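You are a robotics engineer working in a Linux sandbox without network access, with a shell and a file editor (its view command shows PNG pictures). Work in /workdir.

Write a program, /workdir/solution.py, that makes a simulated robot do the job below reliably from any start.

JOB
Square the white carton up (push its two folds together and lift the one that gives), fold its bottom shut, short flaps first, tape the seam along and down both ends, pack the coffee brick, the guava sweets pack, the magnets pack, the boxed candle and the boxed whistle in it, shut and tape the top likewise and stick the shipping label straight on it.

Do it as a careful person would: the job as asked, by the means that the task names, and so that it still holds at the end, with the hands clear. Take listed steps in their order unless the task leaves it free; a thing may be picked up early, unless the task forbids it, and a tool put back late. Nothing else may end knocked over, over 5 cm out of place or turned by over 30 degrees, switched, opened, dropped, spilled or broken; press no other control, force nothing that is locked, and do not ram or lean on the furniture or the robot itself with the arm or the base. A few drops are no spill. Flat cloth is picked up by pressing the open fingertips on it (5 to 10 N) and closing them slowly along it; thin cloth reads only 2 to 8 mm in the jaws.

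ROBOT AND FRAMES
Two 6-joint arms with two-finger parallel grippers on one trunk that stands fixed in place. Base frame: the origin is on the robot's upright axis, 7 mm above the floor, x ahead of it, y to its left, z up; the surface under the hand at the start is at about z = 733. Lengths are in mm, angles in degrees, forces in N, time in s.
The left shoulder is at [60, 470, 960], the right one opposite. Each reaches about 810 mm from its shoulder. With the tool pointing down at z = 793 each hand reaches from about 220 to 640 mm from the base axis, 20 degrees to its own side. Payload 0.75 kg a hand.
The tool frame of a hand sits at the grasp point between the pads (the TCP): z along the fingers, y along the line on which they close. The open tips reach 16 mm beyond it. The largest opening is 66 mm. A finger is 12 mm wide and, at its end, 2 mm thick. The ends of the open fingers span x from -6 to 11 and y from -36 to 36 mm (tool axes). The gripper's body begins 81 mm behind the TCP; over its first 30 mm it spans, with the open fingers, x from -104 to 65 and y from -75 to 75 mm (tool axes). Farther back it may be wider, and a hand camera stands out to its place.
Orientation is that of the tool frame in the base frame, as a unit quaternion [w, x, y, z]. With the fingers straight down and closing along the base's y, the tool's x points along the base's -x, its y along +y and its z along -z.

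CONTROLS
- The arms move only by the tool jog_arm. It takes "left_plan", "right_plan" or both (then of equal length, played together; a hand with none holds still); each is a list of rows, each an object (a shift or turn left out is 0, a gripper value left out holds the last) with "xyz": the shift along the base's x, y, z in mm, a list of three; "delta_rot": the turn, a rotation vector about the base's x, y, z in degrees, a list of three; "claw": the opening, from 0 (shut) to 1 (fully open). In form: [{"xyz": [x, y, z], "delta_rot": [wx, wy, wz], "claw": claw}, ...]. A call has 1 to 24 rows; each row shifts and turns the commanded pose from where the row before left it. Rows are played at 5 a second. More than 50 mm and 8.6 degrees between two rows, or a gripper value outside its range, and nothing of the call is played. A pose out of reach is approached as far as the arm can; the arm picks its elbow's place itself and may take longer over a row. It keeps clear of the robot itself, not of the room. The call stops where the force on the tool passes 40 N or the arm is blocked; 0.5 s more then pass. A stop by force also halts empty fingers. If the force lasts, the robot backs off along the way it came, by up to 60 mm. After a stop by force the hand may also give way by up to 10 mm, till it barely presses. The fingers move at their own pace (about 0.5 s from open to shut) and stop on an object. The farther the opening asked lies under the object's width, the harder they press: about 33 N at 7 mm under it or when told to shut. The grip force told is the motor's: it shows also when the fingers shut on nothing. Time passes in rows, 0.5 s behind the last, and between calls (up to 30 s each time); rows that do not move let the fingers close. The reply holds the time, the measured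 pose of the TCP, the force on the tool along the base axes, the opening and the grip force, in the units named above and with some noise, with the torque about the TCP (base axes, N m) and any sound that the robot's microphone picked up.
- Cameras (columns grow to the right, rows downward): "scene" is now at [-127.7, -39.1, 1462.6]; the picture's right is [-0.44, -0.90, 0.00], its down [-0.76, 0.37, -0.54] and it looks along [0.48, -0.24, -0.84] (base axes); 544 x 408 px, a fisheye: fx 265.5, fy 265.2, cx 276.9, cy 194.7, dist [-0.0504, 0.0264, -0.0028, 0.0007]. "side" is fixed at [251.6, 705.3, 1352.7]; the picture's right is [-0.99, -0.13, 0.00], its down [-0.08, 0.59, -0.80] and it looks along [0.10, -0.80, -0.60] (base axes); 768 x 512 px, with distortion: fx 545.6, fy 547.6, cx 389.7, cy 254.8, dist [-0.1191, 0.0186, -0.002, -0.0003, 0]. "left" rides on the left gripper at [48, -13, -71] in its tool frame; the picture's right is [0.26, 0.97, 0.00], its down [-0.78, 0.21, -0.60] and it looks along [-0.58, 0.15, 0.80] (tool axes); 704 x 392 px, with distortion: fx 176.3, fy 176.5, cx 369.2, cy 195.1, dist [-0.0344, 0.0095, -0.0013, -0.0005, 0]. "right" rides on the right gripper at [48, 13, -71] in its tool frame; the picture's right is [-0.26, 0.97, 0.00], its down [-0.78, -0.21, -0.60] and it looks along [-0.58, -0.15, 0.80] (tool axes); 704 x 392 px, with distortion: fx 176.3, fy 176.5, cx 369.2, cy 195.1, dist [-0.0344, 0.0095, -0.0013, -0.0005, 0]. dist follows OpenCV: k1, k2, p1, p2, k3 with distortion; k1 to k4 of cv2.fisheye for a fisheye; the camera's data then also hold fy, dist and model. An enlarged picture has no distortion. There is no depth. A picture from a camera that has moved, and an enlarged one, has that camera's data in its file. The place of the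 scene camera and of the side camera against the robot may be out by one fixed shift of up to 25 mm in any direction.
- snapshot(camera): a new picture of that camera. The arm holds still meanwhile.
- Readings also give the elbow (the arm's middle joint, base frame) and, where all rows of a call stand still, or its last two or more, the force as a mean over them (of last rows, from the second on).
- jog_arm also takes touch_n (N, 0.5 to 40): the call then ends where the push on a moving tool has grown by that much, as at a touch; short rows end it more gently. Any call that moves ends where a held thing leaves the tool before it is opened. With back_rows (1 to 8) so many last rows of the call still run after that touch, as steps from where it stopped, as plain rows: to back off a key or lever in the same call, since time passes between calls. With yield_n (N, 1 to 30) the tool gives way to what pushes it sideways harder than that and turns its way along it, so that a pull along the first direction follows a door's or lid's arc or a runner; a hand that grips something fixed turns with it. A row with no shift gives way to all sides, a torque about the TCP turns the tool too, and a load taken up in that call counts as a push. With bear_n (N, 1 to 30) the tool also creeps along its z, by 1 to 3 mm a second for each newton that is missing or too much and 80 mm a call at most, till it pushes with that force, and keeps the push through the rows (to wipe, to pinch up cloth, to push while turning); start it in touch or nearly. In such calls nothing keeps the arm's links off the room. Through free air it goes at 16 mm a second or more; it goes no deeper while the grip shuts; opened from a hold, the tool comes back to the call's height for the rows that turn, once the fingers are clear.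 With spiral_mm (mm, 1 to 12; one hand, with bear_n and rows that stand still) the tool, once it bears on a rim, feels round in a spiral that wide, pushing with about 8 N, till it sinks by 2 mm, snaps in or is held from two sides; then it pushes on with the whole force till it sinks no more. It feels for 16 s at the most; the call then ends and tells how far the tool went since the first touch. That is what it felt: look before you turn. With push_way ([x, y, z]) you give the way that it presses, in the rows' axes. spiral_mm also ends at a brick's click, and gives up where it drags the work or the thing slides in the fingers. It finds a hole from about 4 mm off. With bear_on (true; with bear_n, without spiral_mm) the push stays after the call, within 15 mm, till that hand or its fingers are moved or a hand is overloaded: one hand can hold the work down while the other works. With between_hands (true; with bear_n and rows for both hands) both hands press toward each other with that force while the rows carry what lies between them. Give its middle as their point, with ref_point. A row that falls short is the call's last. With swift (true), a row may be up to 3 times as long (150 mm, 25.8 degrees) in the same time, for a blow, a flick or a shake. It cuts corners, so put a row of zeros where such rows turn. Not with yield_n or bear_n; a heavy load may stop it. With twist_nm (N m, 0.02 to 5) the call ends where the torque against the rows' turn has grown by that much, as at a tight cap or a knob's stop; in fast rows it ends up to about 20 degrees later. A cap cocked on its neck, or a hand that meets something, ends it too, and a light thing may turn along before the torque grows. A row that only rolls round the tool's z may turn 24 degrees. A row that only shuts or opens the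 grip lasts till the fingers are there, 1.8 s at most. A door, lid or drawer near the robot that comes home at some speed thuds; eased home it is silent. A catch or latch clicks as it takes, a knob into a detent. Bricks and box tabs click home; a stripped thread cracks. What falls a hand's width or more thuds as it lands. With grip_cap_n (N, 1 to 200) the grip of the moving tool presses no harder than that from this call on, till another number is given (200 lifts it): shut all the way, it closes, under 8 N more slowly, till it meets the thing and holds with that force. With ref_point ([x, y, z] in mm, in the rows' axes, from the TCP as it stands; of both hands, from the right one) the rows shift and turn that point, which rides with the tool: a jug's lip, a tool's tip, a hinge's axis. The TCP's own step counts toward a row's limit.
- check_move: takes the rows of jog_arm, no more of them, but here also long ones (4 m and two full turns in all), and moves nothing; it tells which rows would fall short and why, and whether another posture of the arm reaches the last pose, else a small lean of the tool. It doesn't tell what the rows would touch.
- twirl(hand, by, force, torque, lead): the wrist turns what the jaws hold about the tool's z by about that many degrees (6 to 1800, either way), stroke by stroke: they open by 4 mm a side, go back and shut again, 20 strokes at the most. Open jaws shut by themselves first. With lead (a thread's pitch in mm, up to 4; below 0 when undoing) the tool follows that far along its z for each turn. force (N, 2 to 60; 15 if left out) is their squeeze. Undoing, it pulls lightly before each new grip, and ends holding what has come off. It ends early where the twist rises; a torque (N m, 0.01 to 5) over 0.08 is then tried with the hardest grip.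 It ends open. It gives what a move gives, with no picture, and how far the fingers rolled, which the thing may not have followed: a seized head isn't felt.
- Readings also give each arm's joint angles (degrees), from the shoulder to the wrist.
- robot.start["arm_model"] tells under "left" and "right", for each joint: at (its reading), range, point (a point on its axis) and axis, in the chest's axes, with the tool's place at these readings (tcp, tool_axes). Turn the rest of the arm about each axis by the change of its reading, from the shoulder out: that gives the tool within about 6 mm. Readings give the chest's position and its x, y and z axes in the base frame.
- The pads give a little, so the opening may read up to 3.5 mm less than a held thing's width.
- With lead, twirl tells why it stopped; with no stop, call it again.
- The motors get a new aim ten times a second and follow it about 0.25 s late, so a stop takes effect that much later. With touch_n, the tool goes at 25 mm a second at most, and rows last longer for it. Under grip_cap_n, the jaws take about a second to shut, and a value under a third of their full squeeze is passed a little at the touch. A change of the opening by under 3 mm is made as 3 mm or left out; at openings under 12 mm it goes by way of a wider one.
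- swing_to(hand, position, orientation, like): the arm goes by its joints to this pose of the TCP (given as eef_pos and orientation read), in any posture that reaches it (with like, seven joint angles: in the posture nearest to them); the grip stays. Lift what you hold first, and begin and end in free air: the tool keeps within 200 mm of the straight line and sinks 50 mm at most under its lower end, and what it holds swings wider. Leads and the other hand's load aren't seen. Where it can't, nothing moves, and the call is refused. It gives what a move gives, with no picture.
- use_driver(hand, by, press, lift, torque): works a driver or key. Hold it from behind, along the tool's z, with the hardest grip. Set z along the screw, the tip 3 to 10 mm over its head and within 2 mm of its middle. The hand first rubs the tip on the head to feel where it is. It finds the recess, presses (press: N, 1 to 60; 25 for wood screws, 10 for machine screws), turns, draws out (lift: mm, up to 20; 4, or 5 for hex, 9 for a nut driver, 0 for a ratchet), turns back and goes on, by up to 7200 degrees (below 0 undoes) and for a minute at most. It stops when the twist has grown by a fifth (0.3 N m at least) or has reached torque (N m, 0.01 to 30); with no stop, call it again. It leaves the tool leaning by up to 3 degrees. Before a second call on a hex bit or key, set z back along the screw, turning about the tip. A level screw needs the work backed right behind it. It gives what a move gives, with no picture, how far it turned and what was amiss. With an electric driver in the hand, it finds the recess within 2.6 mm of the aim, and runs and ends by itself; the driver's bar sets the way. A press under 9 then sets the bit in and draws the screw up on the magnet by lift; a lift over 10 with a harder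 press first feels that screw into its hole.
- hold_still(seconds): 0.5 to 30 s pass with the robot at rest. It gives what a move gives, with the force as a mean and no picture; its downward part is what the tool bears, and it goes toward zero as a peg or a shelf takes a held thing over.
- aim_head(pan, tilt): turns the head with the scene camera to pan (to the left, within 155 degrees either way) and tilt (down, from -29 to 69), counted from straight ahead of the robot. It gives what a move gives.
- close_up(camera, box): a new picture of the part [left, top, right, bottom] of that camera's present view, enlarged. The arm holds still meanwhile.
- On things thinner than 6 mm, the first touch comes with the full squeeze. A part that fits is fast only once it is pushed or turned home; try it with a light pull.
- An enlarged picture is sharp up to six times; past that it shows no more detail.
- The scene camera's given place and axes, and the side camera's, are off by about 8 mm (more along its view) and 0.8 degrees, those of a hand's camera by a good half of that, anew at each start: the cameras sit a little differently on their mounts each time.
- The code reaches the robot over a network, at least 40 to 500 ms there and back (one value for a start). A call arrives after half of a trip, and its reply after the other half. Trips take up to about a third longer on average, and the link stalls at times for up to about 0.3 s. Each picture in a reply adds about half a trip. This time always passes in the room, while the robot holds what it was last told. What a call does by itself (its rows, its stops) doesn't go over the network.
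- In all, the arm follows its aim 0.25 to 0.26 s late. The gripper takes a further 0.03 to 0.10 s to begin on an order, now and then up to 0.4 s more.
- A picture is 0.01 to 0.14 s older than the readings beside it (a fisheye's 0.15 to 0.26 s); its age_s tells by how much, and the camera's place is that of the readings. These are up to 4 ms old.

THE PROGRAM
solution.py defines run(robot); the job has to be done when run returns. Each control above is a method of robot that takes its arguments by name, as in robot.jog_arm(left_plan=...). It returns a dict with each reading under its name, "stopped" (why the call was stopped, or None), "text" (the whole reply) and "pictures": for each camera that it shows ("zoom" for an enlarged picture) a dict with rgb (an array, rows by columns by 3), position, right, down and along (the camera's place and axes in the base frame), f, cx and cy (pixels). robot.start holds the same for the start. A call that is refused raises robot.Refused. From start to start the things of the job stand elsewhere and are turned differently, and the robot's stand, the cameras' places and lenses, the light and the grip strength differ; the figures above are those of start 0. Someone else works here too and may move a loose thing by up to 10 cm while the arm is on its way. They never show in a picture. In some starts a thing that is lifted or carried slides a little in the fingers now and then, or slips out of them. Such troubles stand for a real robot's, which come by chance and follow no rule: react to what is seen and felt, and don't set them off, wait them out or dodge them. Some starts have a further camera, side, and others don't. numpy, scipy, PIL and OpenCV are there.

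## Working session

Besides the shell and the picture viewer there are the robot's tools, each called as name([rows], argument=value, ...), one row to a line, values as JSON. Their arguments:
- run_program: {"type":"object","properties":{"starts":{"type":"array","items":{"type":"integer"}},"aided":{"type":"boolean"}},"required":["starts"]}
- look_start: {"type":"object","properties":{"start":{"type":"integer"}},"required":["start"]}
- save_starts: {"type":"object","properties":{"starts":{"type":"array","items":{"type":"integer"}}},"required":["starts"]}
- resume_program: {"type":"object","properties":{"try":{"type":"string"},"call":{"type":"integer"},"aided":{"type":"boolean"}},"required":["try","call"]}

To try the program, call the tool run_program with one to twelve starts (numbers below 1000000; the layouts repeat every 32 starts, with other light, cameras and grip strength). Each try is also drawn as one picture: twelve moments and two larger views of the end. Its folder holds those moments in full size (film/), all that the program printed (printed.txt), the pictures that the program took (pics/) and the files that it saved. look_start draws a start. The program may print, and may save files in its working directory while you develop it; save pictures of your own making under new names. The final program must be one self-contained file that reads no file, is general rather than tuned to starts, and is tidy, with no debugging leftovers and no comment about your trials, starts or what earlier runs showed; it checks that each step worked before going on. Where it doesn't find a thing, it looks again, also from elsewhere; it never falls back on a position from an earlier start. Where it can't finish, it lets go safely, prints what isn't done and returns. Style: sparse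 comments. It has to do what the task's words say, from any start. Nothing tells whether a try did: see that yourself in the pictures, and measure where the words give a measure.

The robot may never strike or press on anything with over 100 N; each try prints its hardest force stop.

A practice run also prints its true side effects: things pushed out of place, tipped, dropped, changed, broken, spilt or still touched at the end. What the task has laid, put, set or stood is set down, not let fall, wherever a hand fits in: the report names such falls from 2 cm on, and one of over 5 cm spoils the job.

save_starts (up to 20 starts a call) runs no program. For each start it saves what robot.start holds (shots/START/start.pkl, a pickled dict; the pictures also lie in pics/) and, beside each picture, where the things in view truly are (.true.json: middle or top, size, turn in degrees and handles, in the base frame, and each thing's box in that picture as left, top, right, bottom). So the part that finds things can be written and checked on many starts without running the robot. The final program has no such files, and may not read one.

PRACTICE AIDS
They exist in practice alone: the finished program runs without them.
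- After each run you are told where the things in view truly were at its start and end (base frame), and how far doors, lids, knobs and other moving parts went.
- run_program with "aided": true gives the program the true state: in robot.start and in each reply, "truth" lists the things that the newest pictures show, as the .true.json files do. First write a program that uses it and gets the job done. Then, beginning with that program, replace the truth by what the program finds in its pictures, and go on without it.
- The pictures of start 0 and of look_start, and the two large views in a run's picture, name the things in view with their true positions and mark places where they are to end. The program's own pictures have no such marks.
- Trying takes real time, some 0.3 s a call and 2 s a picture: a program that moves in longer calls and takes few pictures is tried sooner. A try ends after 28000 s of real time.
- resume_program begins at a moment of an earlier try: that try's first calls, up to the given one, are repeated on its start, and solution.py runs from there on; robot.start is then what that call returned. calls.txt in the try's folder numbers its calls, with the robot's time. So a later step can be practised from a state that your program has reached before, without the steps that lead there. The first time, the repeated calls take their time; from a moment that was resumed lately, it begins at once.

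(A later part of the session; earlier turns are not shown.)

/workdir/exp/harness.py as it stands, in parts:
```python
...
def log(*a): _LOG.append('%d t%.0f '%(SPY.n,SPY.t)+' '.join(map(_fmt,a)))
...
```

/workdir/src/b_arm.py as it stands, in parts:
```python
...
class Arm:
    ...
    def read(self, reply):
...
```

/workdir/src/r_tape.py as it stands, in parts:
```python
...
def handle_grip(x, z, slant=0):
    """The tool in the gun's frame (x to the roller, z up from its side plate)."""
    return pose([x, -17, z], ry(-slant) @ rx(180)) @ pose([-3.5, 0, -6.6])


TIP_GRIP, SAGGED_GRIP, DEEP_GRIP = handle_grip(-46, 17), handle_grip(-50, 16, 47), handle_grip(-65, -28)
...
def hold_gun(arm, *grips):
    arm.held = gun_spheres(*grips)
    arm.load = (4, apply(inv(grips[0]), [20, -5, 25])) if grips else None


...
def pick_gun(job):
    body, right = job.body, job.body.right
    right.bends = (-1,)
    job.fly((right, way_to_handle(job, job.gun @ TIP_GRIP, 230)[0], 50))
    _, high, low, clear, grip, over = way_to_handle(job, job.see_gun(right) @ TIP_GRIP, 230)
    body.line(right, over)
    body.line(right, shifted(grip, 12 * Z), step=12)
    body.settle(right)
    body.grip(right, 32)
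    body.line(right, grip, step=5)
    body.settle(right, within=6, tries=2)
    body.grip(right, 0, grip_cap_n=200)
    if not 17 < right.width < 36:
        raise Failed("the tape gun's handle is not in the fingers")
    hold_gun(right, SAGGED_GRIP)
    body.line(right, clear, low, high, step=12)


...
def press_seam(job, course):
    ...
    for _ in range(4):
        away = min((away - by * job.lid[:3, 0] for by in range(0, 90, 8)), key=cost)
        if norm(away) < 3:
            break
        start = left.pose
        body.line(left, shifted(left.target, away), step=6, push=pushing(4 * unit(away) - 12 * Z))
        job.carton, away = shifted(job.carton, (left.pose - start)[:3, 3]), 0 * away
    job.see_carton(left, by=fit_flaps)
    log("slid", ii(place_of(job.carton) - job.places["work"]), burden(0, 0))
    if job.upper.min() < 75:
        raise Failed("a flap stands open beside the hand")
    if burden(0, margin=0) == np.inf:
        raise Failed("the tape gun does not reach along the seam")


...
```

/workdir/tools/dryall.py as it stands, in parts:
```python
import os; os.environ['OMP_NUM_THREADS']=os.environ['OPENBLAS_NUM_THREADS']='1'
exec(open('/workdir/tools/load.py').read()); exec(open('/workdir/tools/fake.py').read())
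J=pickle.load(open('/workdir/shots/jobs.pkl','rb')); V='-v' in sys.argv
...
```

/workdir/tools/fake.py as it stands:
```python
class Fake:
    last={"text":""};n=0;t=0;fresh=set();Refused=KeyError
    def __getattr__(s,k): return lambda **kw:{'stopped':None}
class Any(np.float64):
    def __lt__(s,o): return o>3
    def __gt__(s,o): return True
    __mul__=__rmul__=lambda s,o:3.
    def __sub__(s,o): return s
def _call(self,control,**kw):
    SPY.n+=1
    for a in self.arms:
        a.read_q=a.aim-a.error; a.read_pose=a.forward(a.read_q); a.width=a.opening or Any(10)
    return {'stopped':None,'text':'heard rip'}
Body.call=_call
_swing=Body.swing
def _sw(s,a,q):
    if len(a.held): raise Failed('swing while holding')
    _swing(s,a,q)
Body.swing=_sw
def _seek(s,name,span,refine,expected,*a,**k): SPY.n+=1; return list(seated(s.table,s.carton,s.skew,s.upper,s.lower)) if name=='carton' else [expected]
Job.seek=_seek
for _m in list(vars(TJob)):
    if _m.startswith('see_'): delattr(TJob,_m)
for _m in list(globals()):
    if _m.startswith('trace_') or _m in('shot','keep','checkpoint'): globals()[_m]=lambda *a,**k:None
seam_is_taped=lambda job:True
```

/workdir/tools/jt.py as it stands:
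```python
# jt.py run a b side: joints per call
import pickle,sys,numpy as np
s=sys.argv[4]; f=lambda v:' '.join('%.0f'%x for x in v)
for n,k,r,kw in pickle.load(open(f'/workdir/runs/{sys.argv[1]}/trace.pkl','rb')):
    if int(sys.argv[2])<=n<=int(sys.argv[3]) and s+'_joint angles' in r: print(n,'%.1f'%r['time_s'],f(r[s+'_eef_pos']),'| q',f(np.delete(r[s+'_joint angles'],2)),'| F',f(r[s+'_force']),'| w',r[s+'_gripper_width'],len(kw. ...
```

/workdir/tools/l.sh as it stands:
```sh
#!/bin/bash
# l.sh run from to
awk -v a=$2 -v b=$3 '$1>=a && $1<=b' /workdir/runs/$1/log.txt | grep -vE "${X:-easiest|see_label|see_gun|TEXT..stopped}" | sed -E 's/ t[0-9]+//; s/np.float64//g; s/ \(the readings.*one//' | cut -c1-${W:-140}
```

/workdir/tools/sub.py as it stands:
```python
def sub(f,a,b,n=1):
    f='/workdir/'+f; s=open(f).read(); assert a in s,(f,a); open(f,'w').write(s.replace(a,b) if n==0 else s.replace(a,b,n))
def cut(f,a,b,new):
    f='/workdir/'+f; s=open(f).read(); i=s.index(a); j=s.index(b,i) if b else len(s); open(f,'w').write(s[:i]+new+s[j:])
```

```bash
cd /workdir && pkill -f dryall; python3 - <<'EOF'
exec(open('tools/sub.py').read())
sub('src/r_tape.py',"    hold_gun(right, SAGGED_GRIP)\n","    hold_gun(right, SAGGED_GRIP, handle_grip(-48, 16, 24), TIP_GRIP)\n")
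sub('src/r_tape.py','log("slid"','log("SLID"')
sub('tools/fake.py',"seam_is_taped=","Job.shows_colour=lambda *a:True\nseam_is_taped=")
EOF
(SHOW=SLID python3 tools/dryall.py $(seq 1024 1055) > /tmp/d1.txt 2>&1 &); grep -E "see_carton|plan|CHECK" runs/115_start137/log.txt | awk '$1>480 && $1<662' | sed -E 's/ t[0-9]+//; s/np.float64//g' | cut -c1-150; grep -h "CHECKPOINT pack" -A1 runs/11[05]*/log.txt | grep -o "T\[.*"| tr '\n' ' '
```

```text
489 see_carton 74/84 at (363 -140 109) err (0 0 1 1) skew 3 (89 89 89 91) W88 B[90 90 90 90] T[1 0 1? 7?]
493 CHECKPOINT tape1 real 1498
496 see_carton 97/105 at (362 -140 109) err (0 0 1 0) skew 3 (90 90 90 90) W88 B[90 90 90? 90] T[1 0 1? 7?]
505 see_carton 74/84 at (346 24 96) err (0 0 1 0) skew 2 (90 90 90 90) W88 B[90 90 90? 90] T[1 0 1? 7?]
508 see_carton 67/92 at (346 24 96) err (0 1 1 0) skew 2 (90 90 90 90) W88 B[90 90 90? 90?] T[1 0 1? 6]
514 see_carton 72/77 at (359 24 96) err (5 0 1 0) skew -2 (1 2 1 2) W88 B[90 90 90? 90?] T[1 0 1? 6]
515 CHECKPOINT flip real 1575
515 plan coffee br l (0, 20) 3
533 see_carton 79/100 at (359 24 96) err (5 0 1 1) skew -2 (2 2 1 2) W88 B[90 90? 90 90] T[1 0? 0 6]
543 plan guava swe l (0, 20) 6
554 see_carton 75/101 at (359 23 97) err (5 0 1 1) skew -1 (2 2 1 1) W88 B[90 90? 90 90] T[1 0? 0 6?]
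564 plan boxed can l (0, 10) 3
579 see_carton 72/100 at (359 23 97) err (5 -1 1 1) skew -1 (2 1 1 1) W88 B[90 90 90 90] T[1 0? 0 6?]
590 plan magnets p l (180, 20) 8
601 see_carton 73/100 at (359 23 97) err (5 -1 1 1) skew -1 (2 1 1 1) W88 B[90 90? 90 90] T[1 0? 0 6]
610 plan aside boxed whi left (0, 45, 0, 24, -11) (601 38) (325 415)
634 plan boxed whi l (0, 20) 5
648 see_carton 77/100 at (360 23 97) err (6 -1 1 1) skew -1 (2 1 1 2) W88 B[90 90? 90 90] T[1 0? 0 6]
659 CHECKPOINT pack real 1896
```

```bash
cd /workdir && grep -E "see_carton|plan|CHECK" runs/115_start137/log.txt | awk '$1>120 && $1<489' | sed -E 's/ t[0-9]+//; s/np.float64//g; s/see_carton [^a]*//; s/err.*W/W/' | cut -c1-110; for d in runs/11[05]* runs/09[234]*; do grep -h "CHECKPOINT pack" -A4 $d/log.txt | grep -o "T\[.*" | head -1; done | tr -d '?' | tr '\n' ' '
```

```text
127 at (414 -65 88) W91 B[44 0 1? 0] T[0? 0 0? 0]
129 at (416 -61 88) W86 B[44 0 1? 0] T[0? 0 0? 0]
130 CHECKPOINT square real 363
133 at (416 -61 88) W86 B[44 0 -1 0?] T[0 0 0? 0?]
143 at (364 -139 107) W85 B[44 0 -1? 0?] T[0 0 1 0?]
144 CHECKPOINT stand real 407
147 at (364 -139 107) W85 B[44 0 -2 0] T[0 0? 1? 0?]
155 at (365 -134 107) W88 B[93 98 0 0] T[0? 0? 1? 1]
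162 at (365 -133 107) W88 B[89 88 68 -1] T[0 0? 0? 1?]
172 at (364 -133 107) W88 B[89 89 39 69] T[0? 0 0? 1?]
181 at (367 -134 107) W88 B[89 89 46 47] T[0? 0 0? 1?]
182 CHECKPOINT fold1 real 543
229 
229 TROUBLE the carton is not to be seen tape_seam:2664>lay_tape:2166>press_seam:2118>see_carton:1399
233 
239 at (319 -129 129) W88 B[89? 89 46 47] T[0? 0? 0? 1?]
253 plan slide [('left', 7, (((319.096484246895), (-128.73080113359947), 108.0), (100.0), 180, -10)), ('right'
259 at (319 -129 129) W88 B[89 89 46 47] T[0? 0 0? 1?]
266 at (318 -132 108) W88 B[89 89 52 52] T[0? 0 0? 1?]
266 plan slide [('right', 15, ((365, -140, (108.26283595320007)), 0, 180, 10))]
268 at (318 -132 108) W88 B[89 89 52 52] T[0? 0? 0? 2]
275 at (359 -142 109) W88 B[89 89 53 53] T[0? 0? 0? 2]
317 
317 TROUBLE the carton is not to be seen tape_seam:2664>lay_tape:2166>press_seam:2118>see_carton:1399
321 
327 at (324 -134 135) W88 B[89? 89 53 53] T[0? 0? 0? 1?]
341 plan slide [('right', 10, ((355, -70, (135.44922559313486)), 0, 0, -10))]
347 at (324 -135 135) W88 B[89 89 53 53] T[0? 0? 1 1?]
354 at (353 -75 135) W88 B[89 89 53 53] T[0? 0? 1? 7]
354 plan slide [('left', 14, (((353.04597064945153), (-74.89376911018223), 108.0), (80.0), 180, -10)), ('right
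360 at (353 -75 135) W88 B[89 89 53 53] T[1 0? 1? 7?]
363 at (353 -75 135) W88 B[89? 89 53 53?] T[1? 0? 1? 7?]
371 plan slide [('left', 14, (((352.693535313418), (-74.522309865422), 108.0), (80.0), 180, -10)), ('right', 1
374 at (353 -75 135) W88 B[89 89 53 53] T[1? 0 1? 7?]
384 at (349 -73 107) W88 B[89 89 53 53] T[1? 0 1? 7?]
384 plan slide [('right', 15, ((365, -140, (106.91681715200133)), 0, 180, 10))]
387 at (349 -74 107) W88 B[89 89 53 53] T[1? 0? 1? 7]
393 at (364 -139 107) W88 B[89 89 53 53] T[1? 0? 1? 6]
439 at (360 -141 109) W88 B[89 89 53 53] T[1? 0? 1? 6?]
446 at (363 -141 109) W88 B[90 90 90 90] T[1 0? 1? 6?]
T[0 1 1 1] T[0 0 0 1] T[0 0 0 1] T[0 0 0 1] T[0 0 1 1] T[0 0 0 0] T[0 0 1 1] T[0 0 1 1] T[0 0 0 0] T[0 0 0 1] T[0 0 1 1] T[0 0 1 1] T[0 0 1 1] T[0 0 1 1] T[1 0 0 6] T[0 0 0 1] T[0 0 1 1] T[0 1 0 1] T[0 -1 0 0] T[0 0 0 1] T[0 2 1 0] T[0 0 1 1] T[0 0 0 1] T[1 1 0 1] T[0 0 0 1] T[1 1 1 0] T[0 0 0 0] T[1 1 1 1] T[0 0 1 0] T[0 -1 0 0] T[0 0 1 1] T[0 0 1 1] T[-23 0 0 1] T[0 0 -2 1] 
```

```bash
cd /workdir; W=200 tools/l.sh 115_start104 186 194 | grep -v see_thing; python3 tools/jt.py 115_start104 190 194 right; python3 tools/jt.py 115_start104 387 393 right; W=200 X=zzz tools/l.sh 115_start104 386 402 | grep -v see_thing;  W=200 X=zzz tools/l.sh 115_start119 254 259; python3 tools/jt.py 115_start119 255 259 right; W=200 X=zzz tools/l.sh 115_start119 444 452
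```

```text
187 plan left []
188 CHECKPOINT room real 445
188 plan slide [('left', 11, ((378, -160, 74), (170.0), 225, -10)), ('right', 12, ((378, -160, 74), (-170.0), 315, 10))]
190 see_carton 53/54 at (352 -170 67) err (-1 -1 -1 0) skew 88 (0 0 0 0) W2 B[0 - 0 0] T[0 0? 0 0]
193 TEXT ['stopped in row 3 (right hand): the force on the tool passed its limit at 42 N']
193 TROUBLE a move was stopped in row 3 (right hand): the force on the tool passed its limit at 42 N open_carton:2629>bring:1802>slide_carton:1794>press_and_slide:1738>move:328
191 298.4 290 -322 809 | q 30 13 129 5 49 7 | F 6 3 -3 | w 65.9 2
192 300.6 287 -323 770 | q 30 19 131 6 41 7 | F -2 -3 22 | w 65.8 8
193 301.7 287 -323 770 | q 30 19 131 6 41 7 | F -1 -0 9 | w 65.7 3
194 303.3 287 -323 770 | q 30 19 131 6 41 7 | F -0 1 9 | w 65.7 0
387 677.4 441 -244 1211 | q 6 -4 107 -80 -71 -51 | F 8 2 -3 | w 10.6 24
388 681.9 320 -520 962 | q -27 -12 126 -157 -73 -24 | F 6 -2 -5 | w 10.6 20
389 686.9 316 -526 779 | q -22 13 139 -155 -32 -31 | F 1 -2 -1 | w 10.6 22
390 689.1 315 -524 758 | q -22 17 140 -152 -28 -34 | F -1 -2 4 | w 10.6 8
391 690.0 316 -520 759 | q -21 17 140 -151 -28 -35 | F -1 1 7 | w 21.1 17
392 691.6 316 -520 759 | q -21 17 140 -151 -28 -35 | F -1 1 0 | w 16.7 0
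393 692.8 316 -520 759 | q -21 17 140 -151 -28 -35 | F -0 1 -1 | w 16.8 0
391 TEXT ['stopped in row 2 (right hand): the force on the tool passed its limit at 40 N']
391 TROUBLE a move was stopped in row 2 (right hand): the force on the tool passed its limit at 40 N tape_seam:2666>return_gun:2225>move:328
397 see_carton 69/81 at (372 -137 108) err (1 -1 0 0) skew 3 (89 90 89 90) W88 B[90 90 90 90] T[0 0? 0? 1?]
402 see_carton 70/81 at (372 -137 108) err (1 -1 0 0) skew 3 (89 90 89 90) W88 B[90? 90 90 90] T[0? 0? 0? 2?]
258 TEXT ["right hand out of reach, approached as far as the arm can: row 15 (row 15: the arm would meet the robot's body; short by 4.0 mm and 0.0 degrees)"]
258 TROUBLE a move was out of reach tape_seam:2666>return_gun:2224>line:389>move:328
255 588.2 442 -424 1123 | q 30 -15 111 125 -64 -10 | F -0 -0 -2 | w 11.8 24
256 591.4 312 -469 954 | q 17 -12 128 158 -74 26 | F 0 1 -2 | w 11.8 12
257 596.7 308 -467 774 | q 11 13 141 155 -32 33 | F 1 1 -1 | w 11.8 22
258 600.6 277 -469 754 | q 12 15 147 148 -25 41 | F 4 0 -8 | w 11.8 19
259 602.4 277 -469 754 | q 12 15 148 148 -25 41 | F 5 -0 -8 | w 11.8 0
446 see_carton 58/82 at (346 19 96) err (2 2 1 0) skew -1 (1 0 0 1) W88 B[90? 90 90? 90?] T[0 0 1 1]
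452 see_carton 64/69 at (329 -122 109) err (2 1 1 1) skew -0 (-1 -1 1 0) W88 B[90? 90 90? 90?] T[-1 -1 0 0]
452 easiest left (28,) 14.19 (69 19 87 -26 48 106) 
452 TROUBLE the right arm does not reach shut_flaps:2646>fold_flaps:1882>crease_short_flaps:1847>easiest:876
```

```bash
cd /workdir && cat /tmp/d1.txt | cut -c1-260 | head -120; wc -l src/*.py
```

```text
1024: 501c (11 -38 -2) 9.10 (12 -38 0) 9.10; 1025: 494c (5 -24 -2) 9.10 (4 -16 0) 9.10; 
   129 src/a_geometry.py
   295 src/b_arm.py
    82 src/c_camera.py
   156 src/d_calib.py
   214 src/e_room.py
   166 src/f_fit.py
   171 src/g_sight.py
    52 src/l_places.py
   243 src/m_job.py
   108 src/n_square.py
   187 src/o_carry.py
   114 src/p_flaps.py
   340 src/r_tape.py
   262 src/s_pack.py
    95 src/t_label.py
   140 src/u_main.py
  2754 total
```

```bash
cd /workdir; cat src/u_main.py
```

```text
# ---------------------------------------------------------------- the job


def survey(job):
    job.survey()
    choose_places(job)


def open_carton(job):
    if lying(job.carton) and (abs(job.skew) > 12 or max(job.upper[0], job.lower[0]) < 20):
        bring(job, slide_carton, job.places["squaring"], 16)
        square_up(job)


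def stand_up(job):
    open_carton(job)
    if lying(job.carton):
        lift_carton(job, job.places["work"])


def shut_flaps(job):
    work = job.places["work"]
    if job.lower.any() and job.upper.max() < 15:
        bring(job, drag_open_carton, work, 14)
    if job.upper.min() < CREASED:
        return_gun(job)
        bring(job, lift_carton, work, 32)
        fold_flaps(job)
    if distance_from(job.carton, work) > 45:
        return_gun(job)
        bring(job, slide_carton, work, 22)


def tape_seam(job):
    left, right = job.body.arms
    if not job.tape_laid:
        if not job.gun_held:
            ready_gun(job, 70)
        shut_flaps(job)
        if not job.gun_held:
            pick_gun(job)
        if right.load and right.width > DEEP_WIDTH:
            pass_gun(job)
        if left.load:
            take_gun_deep(job)
        lay_tape(job)
        job.tape_laid = True
    return_gun(job)
    face_ends(job)
    taped, job.tape_laid = seam_is_taped(job), False
    if not taped:
        raise Failed("the tape does not cover the seam and both ends")


def fill(job):
    """What only the right hand reaches is packed with the carton on that side."""
    for place in "packing", "work", "packing":
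        if left_to_pack(job):
            bring(job, drag_open_carton, job.places[place], 35)
        for _ in range(15):
            if not (left_to_pack(job) and pack_one(job)):
                break
    if left_to_pack(job):
        raise Failed(f"no hand can take the {left_to_pack(job)[0]} to the carton")


def stick_label(job):
    if job.label_grip is None:
        take_label(job)
    if not job.label_laid:
        lay_label(job)
    press_label(job)
    job.park()
    if abs(heading(job.see_stuck_label()[:3, 0])) > 12:
        raise Failed("the label is not straight")


def tidy_up(job):
    return_gun(job)
    ready_gun(job, 35)
    job.park()


STEPS = {"find the things": survey, "make room": make_room, "square the carton up": open_carton, "stand it up": stand_up,
         "fold its bottom shut": shut_flaps, "tape its bottom": tape_seam, "turn it over": turn_over, "pack it": fill,
         "fold its top shut": shut_flaps, "tape its top": tape_seam, "stick the label on": stick_label, "put the tape gun back": tidy_up}


def let_go(job):
    """Frees the hands that hold nothing aloft, and backs them off."""
    body = job.body
    body.call("hold_still", seconds=1)
    for arm in body.arms:
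        if arm.opening > 0 or arm.width < 6 and (job.label_grip is None or job.label_laid):
            arm.held, arm.load, arm.bends = Arm.held, None, Arm.bends
        if not len(arm.held) and joint_distance(arm.aim, PARKED) > 10:
            body.grip(arm, 55 if 1 < arm.width < 6 else min(arm.width + 12, OPENING))
            any(succeeds(partial(body.line, arm, T, step=12)) for T in (backed(arm.target, 60), shifted(arm.target, 60 * Z)))


def recover(job):
    let_go(job)
    with suppress(Failed):
        job.see_carton(by=fit_flaps)
    if job.carried and len(job.carried[1].held):
        put(job, *job.carried, job.things[job.carried[0]][0], 70)
    job.carried = None
    job.park()
    job.look_round()


def attempt(job, step, tries=8):
    for k in range(tries):
        try:
            if k:
                recover(job)
            return step(job)
        except Failed as trouble:
            log("TROUBLE", trouble, where(trouble))
            if k == tries - 1:
                raise trouble


def give_up(job):
    for action in (recover, return_gun, let_go, Job.park):
        succeeds(partial(action, job))


def run(robot):
    job, to_do = None, list(STEPS)
    try:
        body = Body(robot)
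        job = Job(body, calibrate(body))
        while to_do:
            attempt(job, STEPS[to_do[0]])
            del to_do[0]
    except Failed as trouble:
        if job:
            give_up(job)
        print(f"Not done: {', '.join(to_do)} ({trouble}).")
```

```bash
cd /workdir && ps aux | grep dryall | head -3; cat src/a_geometry.py src/b_arm.py
```

```text
"""Square up, tape, pack, close and label a carton with two soft arms. Units: mm, degrees, N."""
import itertools
from contextlib import suppress
from functools import partial

import cv2
import numpy as np
from scipy.ndimage import map_coordinates
from scipy.optimize import least_squares
from scipy.spatial.transform import Rotation

# ---------------------------------------------------------------- geometry

X, Y, Z = np.eye(3)
DOWN = np.diag([-1.0, 1.0, -1.0])
norm = np.linalg.norm


class Failed(Exception):
    pass


def succeeds(action):
    with suppress(Failed):
        action()
        return True
    return False


def vec(*values):
    return np.array(values, float)


def unit(v):
    return np.asarray(v, float) / norm(v)


def sin(a):
    return np.sin(np.radians(a))


def cos(a):
    return np.cos(np.radians(a))


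def atan2(y, x):
    return np.degrees(np.arctan2(y, x))


def acos(c):
    return np.degrees(np.arccos(np.clip(c, -1, 1)))


def wrap(a, period=360):
    return (a + period / 2) % period - period / 2


def turning(i, j, a):
    """Turns axis i toward axis j, by one angle or by each of an array."""
    R = np.zeros(np.shape(a) + (3, 3))
    R[..., i, i] = R[..., j, j] = cos(a)
    R[..., j, i] = sin(a)
    R[..., i, j] = -R[..., j, i]
    R[..., 3 - i - j, 3 - i - j] = 1
    return R


rx, ry, rz = partial(turning, 1, 2), partial(turning, 2, 0), partial(turning, 0, 1)


def rot(w):
    return cv2.Rodrigues(np.radians(np.asarray(w, float)))[0]


def rotvec(R):
    return np.degrees(cv2.Rodrigues(np.ascontiguousarray(R))[0][:, 0])


def pose(p=(0, 0, 0), R=None):
    T = np.eye(4)
    T[:3, 3] = p
    if R is not None:
        T[:3, :3] = R
    return T


def inv(T):
    return pose(-T[:3, :3].T @ T[:3, 3], T[:3, :3].T)


def apply(T, points):
    return np.asarray(points, float) @ T[:3, :3].T + T[:3, 3]


def shifted(T, d):
    return pose(T[:3, 3] + d, T[:3, :3])


def nudged(T, x):
    return pose(T[:3, 3] + x[:3], rot(x[3:6]) @ T[:3, :3])


def offset(A, B):
    """The shift and turn that nudge pose A to pose B."""
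    return np.r_[B[:3, 3] - A[:3, 3], rotvec(B[:3, :3] @ A[:3, :3].T)]


def axes(z, y):
    z = unit(z)
    x = unit(np.cross(y, z))
    return np.stack([x, np.cross(z, x), z], 1)


def heading(v):
    return atan2(v[1], v[0])


def between(A, B, step=25.0, turn=5.0):
    d = offset(A, B)
    n = int(max(norm(d[:3]) / step, norm(d[3:]) / turn)) + 1
    return [nudged(A, d * (i + 1) / n) for i in range(n)]


def through(poses, step=25.0, turn=5.0):
    return [T for A, B in zip(poses, poses[1:]) for T in between(A, B, step, turn)]


def box_corners(size):
    return np.array(list(itertools.product((-0.5, 0.5), repeat=3))) * size
# ---------------------------------------------------------------- arms

ELBOW = vec(59.55, 0, 300)
UPPER_ARM, FOREARM, HAND = norm(ELBOW), 300.0, 199.7
REACH = 594.0
JOINT_MIN = vec(-170, -100, 28, -171, -101, -171)
JOINT_MAX = vec(170, 69, 174, 171, 122, 171)
DEAD_BAND = vec(0.16, 0.97, 0.42, 0.12, 0.2, 0.15)
STIFFNESS = vec(2.5, 4.5, 4.0, 1.2, 1.5, 0.4)  # N m per degree
SAFE_BURDEN = 9.1
TIP = 16.0
OPENING = 66.0


class Arm:
    """Kinematics of one arm. Poses and joints are true ones; the motors read them `error` short."""

    held = np.zeros((0, 4))
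    opening = OPENING
    strain = rested = 0
    bends = (1, -1)

    def __init__(self, name, reply):
        self.name = name
        self.side = 1 if name == "left" else -1
        self.shoulder = vec(60, 470 * self.side, 960)
        self.error = np.zeros(6)
        self.mount = np.zeros(6)
        self.lean = np.zeros(6)
        self.load = None
        self.read(reply)
        self.command = self.forward(self.q + self.sag(self.q))
        self.aim = self.q

    def read(self, reply):
        w, x, y, z = reply[self.name + "_orientation"]
        self.read_pose = pose(reply[self.name + "_eef_pos"], Rotation.from_quat([x, y, z, w]).as_matrix())
        q = np.delete(reply[self.name + "_joint angles"], 2)
        J = self.jacobian(q)[:3]
        miss = self.read_pose[:3, 3] - self.forward(q)[:3, 3]
        self.read_q = q + J.T @ np.linalg.solve(J @ J.T + np.eye(3), miss)
        self.width = reply[self.name + "_gripper_width"]
        self.force = np.array(reply[self.name + "_force"])

    @property
    def q(self):
        return self.read_q + self.error

    @property
    def pose(self):
        return self.forward(self.q)

    @property
    def target(self):
        return self.forward(self.aim)

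    def chain(self, q):
        s, q = -self.side, np.transpose(q)
        waist = rz(s * q[0])
        elbow = self.shoulder + waist @ ry(q[1]) @ ELBOW
        forearm = waist @ ry(q[1] + q[2]) @ rz(s * q[3])
        wrist = elbow + FOREARM * forearm[..., 2]
        T = np.zeros(q.shape[1:] + (4, 4)) + np.eye(4)
        T[..., :3, :3] = forearm @ ry(q[4]) @ rz(s * q[5])
        T[..., :3, 3] = wrist + HAND * T[..., :3, 2]
        return waist, elbow, forearm, wrist, T

    def forward(self, q):
        return self.chain(q)[4]

    def jacobian(self, q):
        """Shift (mm) and turn (degrees) of the tool for one degree of each joint."""
        waist, elbow, forearm, wrist, T = self.chain(q)
        s = -self.side
        about = np.array([s * Z, waist[:, 1], waist[:, 1], s * forearm[:, 2], forearm[:, 1], s * T[:3, 2]])
        levers = T[:3, 3] - np.array([self.shoulder, self.shoulder, elbow, wrist, wrist, wrist])
        return np.c_[np.radians(np.cross(about, levers)), about].T

    def joints(self, poses, bend):
        """Joints for poses with the wrist bent one way, or None if one is out of reach."""
        s, T = -self.side, np.array(poses)
        w = T[:, :3, 3] - HAND * T[:, :3, 2] - self.shoulder
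        d = norm(w, axis=1)
        if d.max() > REACH:
            return None
        slope = acos(w[:, 2] / d)
        lift = acos((UPPER_ARM**2 + d * d - FOREARM**2) / (2 * UPPER_ARM * d))
        drop = acos((FOREARM**2 + d * d - UPPER_ARM**2) / (2 * FOREARM * d))
        shoulder = slope - lift - atan2(ELBOW[0], ELBOW[2])
        M = np.moveaxis(ry(-slope - drop) @ rz(-heading(w.T)) @ T[:, :3, :3], 0, 2)
        q = np.stack([s * heading(w.T), shoulder, slope + drop - shoulder, s * atan2(bend * M[1, 2], bend * M[0, 2]),
                      bend * acos(M[2, 2]), s * atan2(bend * M[2, 1], -bend * M[2, 0])], 1)
        return q if self.allows(q) else None

    def allows(self, q):
        return np.all((q - self.error > JOINT_MIN) & (q - self.error < JOINT_MAX))

    def postures(self, T):
        """A hand that holds something keeps the bend of its wrist."""
        bends = [np.sign(self.aim[4])] if len(self.held) else self.bends
        return [q[0] for q in (self.joints([T], bend) for bend in bends) if q is not None]

    def track(self, poses, q=None):
        """Joints along a path of poses, or None where the arm cannot follow it."""
        q = self.aim if q is None else q
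        path = self.joints(poses, np.sign(q[4]))
        if path is None or np.abs(np.diff(path, axis=0, prepend=[q])).max() > 40 or np.abs(path[:, 4]).min() < 6:
            return None
        return path

    def sag(self, q):
        """How far the joints have to be sent on to bear the arm's own weight."""
        waist, elbow, _, wrist, T = self.chain(q)
        out = np.diff([self.shoulder, elbow, wrist, T[:3, 3]], axis=0) @ waist[:, 0] / 300
        lift = self.jacobian(q)[2]
        return vec(0, out @ [-0.9, -0.8, -0.15], out @ [0, -0.35, -0.2], 0.125 * lift[3], 0.065 * lift[4],
                   -0.25 * self.side * T[2, 1])

    def give(self, q, force, point=(0, 0, 0)):
        """How far the joints yield to a force that acts at a point of the tool."""
        lever = self.forward(q)[:3, :3] @ point
        J = self.jacobian(q)
        return (np.degrees(J[:3]).T @ force + J[3:].T @ np.cross(lever, force)) / 1000 / STIFFNESS

    def burden(self, q):
        """The moment (N m) of the arm and its load about the shoulder."""
        return -STIFFNESS[1] * (self.sag(q) + self.give(q, self.load[0] * Z, self.load[1]))[1]

    def order(self, q, push):
        """The pose to command so that the joints come to q in spite of friction, load and push."""
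        strain = np.zeros(6)
        if self.load is not None:
            strain += self.give(q, self.load[0] * Z, self.load[1])
        if push is not None:
            strain += self.give(q, push[:3], push[3:])
        self.lean = np.clip(self.lean + (q + strain - self.aim - self.strain) / (0.1 if push is None else 0.2), -1, 1)
        self.aim, self.strain = q, strain
        return self.forward(q - self.error + self.sag(q) + strain + DEAD_BAND * self.lean)

    def learn(self, gain=0.7):
        """A miss in free air tells that the commanded pose is not quite where it is taken to be, or that a joint sticks."""
        miss = gain * (self.q - self.aim)
        stuck = np.abs(self.q - self.rested) < 0.3 * np.abs(miss)
        lean = np.clip(self.lean - stuck * miss / DEAD_BAND, -1, 1)
        self.command = nudged(self.command, offset(self.target, self.forward(self.aim + miss + DEAD_BAND * (lean - self.lean))))
        self.lean, self.rested = lean, self.q


class Stroke:
    """Joints for each row of a move, with the opening (mm) and the push (force, tool point) to go with them."""

    def __init__(self, arm, joints, width=None, push=None):
        if joints is None:
            raise Failed(f"the {arm.name} arm does not reach")
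        self.arm, self.joints = arm, list(joints)
        self.widths = None if width is None else np.broadcast_to(width, len(self.joints))
        self.pushes = None if push is None else np.broadcast_to(push, (len(self.joints), 6))

    def order(self, i):
        i = min(i, len(self.joints) - 1)
        T = self.arm.order(self.joints[i], None if self.pushes is None else self.pushes[i])
        return T, None if self.widths is None else self.widths[i]


def stroke(arm, poses, width=None, push=None):
    return Stroke(arm, arm.track(poses), width, push)


def pushing(force, point=(0, 0, TIP)):
    return np.r_[force, point]


class Body:
    """The robot with its two arms and its cameras."""

    def __init__(self, robot):
        self.robot = robot
        self.left, self.right = self.arms = Arm("left", robot.start), Arm("right", robot.start)
        self.head_error, self.balance = np.zeros(6), {}
        self.views = {name: Picture(data) for name, data in robot.start["pictures"].items()}
        self.on_tool = {arm.name: inv(arm.read_pose) @ self.views[arm.name].pose for arm in self.arms}

    def other(self, arm):
        return self.right if arm is self.left else self.left

    def call(self, control, **arguments):
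        reply = getattr(self.robot, control)(**arguments)
        if "left_eef_pos" in reply:
            for arm in self.arms:
                arm.read(reply)
        return reply

    def move(self, control, arms, **arguments):
        try:
            reply = self.call(control, **arguments)
            trouble = reply["stopped"] or "out of reach" * ("out of reach" in reply["text"])
        except self.robot.Refused as refusal:
            trouble = f"refused: {refusal}"
        if trouble:
            for arm in arms:
                arm.command, arm.aim = arm.read_pose, arm.q
            raise Failed(f"a move was {trouble}")
        return reply

    def play(self, *strokes, learn=True, **options):
        """Plays strokes together and returns the sounds heard."""
        orders, heard = [], ""
        last = [s.arm.command for s in strokes]
        for i in range(max(len(s.joints) for s in strokes)):
            goals = [s.order(i) for s in strokes]
            steps = [offset(A, B) for A, (B, _) in zip(last, goals)]
            n = int(max(max(norm(d[:3]) / 48, norm(d[3:]) / 8.4) for d in steps)) + 1
            orders += [[(nudged(A, d * (k + 1) / n), w) for A, d, (_, w) in zip(last, steps, goals)] for k in range(n)]
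            last = [B for B, _ in goals]
        orders.append(orders[-1])
        for first in range(0, len(orders), 24):
            plans = {s.arm.name + "_plan": [self.row(s.arm, *both[k]) for both in orders[first:first + 24]]
                     for k, s in enumerate(strokes)}
            reply = self.move("jog_arm", [s.arm for s in strokes], **plans, **options)
            heard += "".join(line for line in reply["text"].splitlines() if line.startswith("heard"))
        for s in strokes:
            if learn and s.pushes is None:
                s.arm.learn()
        return heard

    @staticmethod
    def row(arm, T, width):
        d = offset(arm.command, T)
        arm.command = T
        row = {"xyz": d[:3].tolist(), "delta_rot": d[3:].tolist()}
        if width is not None:
            arm.opening = width
            row["claw"] = float(np.clip(width / OPENING, 0, 1))
        return row

    def swing(self, arm, q):
        """Takes the wrist through its straight position, which rows cannot do."""
        T = arm.command = arm.order(q, None)
        x, y, z, w = Rotation.from_matrix(T[:3, :3]).as_quat()
        self.move("swing_to", [arm], hand=arm.name, position=T[:3, 3].tolist(), orientation=[w, x, y, z],
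                  like=np.insert(q - arm.error, 2, 0).tolist())

    def settle(self, *arms, within=1.5, tries=4):
        for _ in range(tries):
            off = [a for a in arms if norm(offset(a.pose, a.target) * [1, 1, 1, 2, 2, 2]) > within]
            if not off:
                break
            self.play(*[Stroke(a, [a.aim]) for a in off])

    def touch_down(self, *arms):
        """Lowers hands that are just over something until they rest on it."""
        def resistance(arm):
            return vec(arm.force[2], (arm.pose - arm.target)[2, 3])

        limits = {a: resistance(a) + [7, 3.5] for a in arms}
        for _ in range(9):
            moving = [a for a in arms if np.all(resistance(a) < limits[a])]
            if not moving:
                break
            self.lines(*[(a, shifted(a.target, -2 * Z)) for a in moving], learn=False)

    def line(self, arm, *poses, step=25.0, turn=5.0, width=None, push=None, **options):
        return self.play(stroke(arm, through([arm.target, *poses], step, turn), width, push), **options)

    def lines(self, *goals, step=25.0, **options):
        return self.play(*[stroke(arm, between(arm.target, T, step)) for arm, T in goals], **options)

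    def grip(self, arm, width, **options):
        arm.opening = width
        rows = [{"claw": float(np.clip(width / OPENING, 0, 1))}] * 3
        self.call("jog_arm", **{arm.name + "_plan": rows}, **options)

    def placed(self, camera, picture):
        """Puts a picture's camera where it truly is."""
        if camera == "scene":
            picture.pose = nudged(picture.read_pose, self.head_error)
        else:
            arm = getattr(self, camera)
            picture.read_q = arm.read_q
            picture.pose = arm.pose @ nudged(self.on_tool[camera], arm.mount)
        return picture

    def snapshot(self, camera):
        self.views[camera] = Picture(self.call("snapshot", camera=camera)["pictures"][camera])
        return self.placed(camera, self.views[camera].copy())

    def close_up(self, camera, points):
        """An enlarged picture that holds these points."""
        view = self.placed(camera, self.views[camera].copy())
        size = vec(*view.rgb.shape[1::-1])
        uv = np.clip(view.project(points), 0, size)
        half = np.maximum(np.ptp(uv, axis=0) / 2, size / 12)
        middle = np.clip((uv.min(0) + uv.max(0)) / 2, half, size - half)
        box = [int(v) for v in np.r_[middle - half, middle + half]]
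        return self.placed(camera, Picture(self.call("close_up", camera=camera, box=box)["pictures"]["zoom"]))
```

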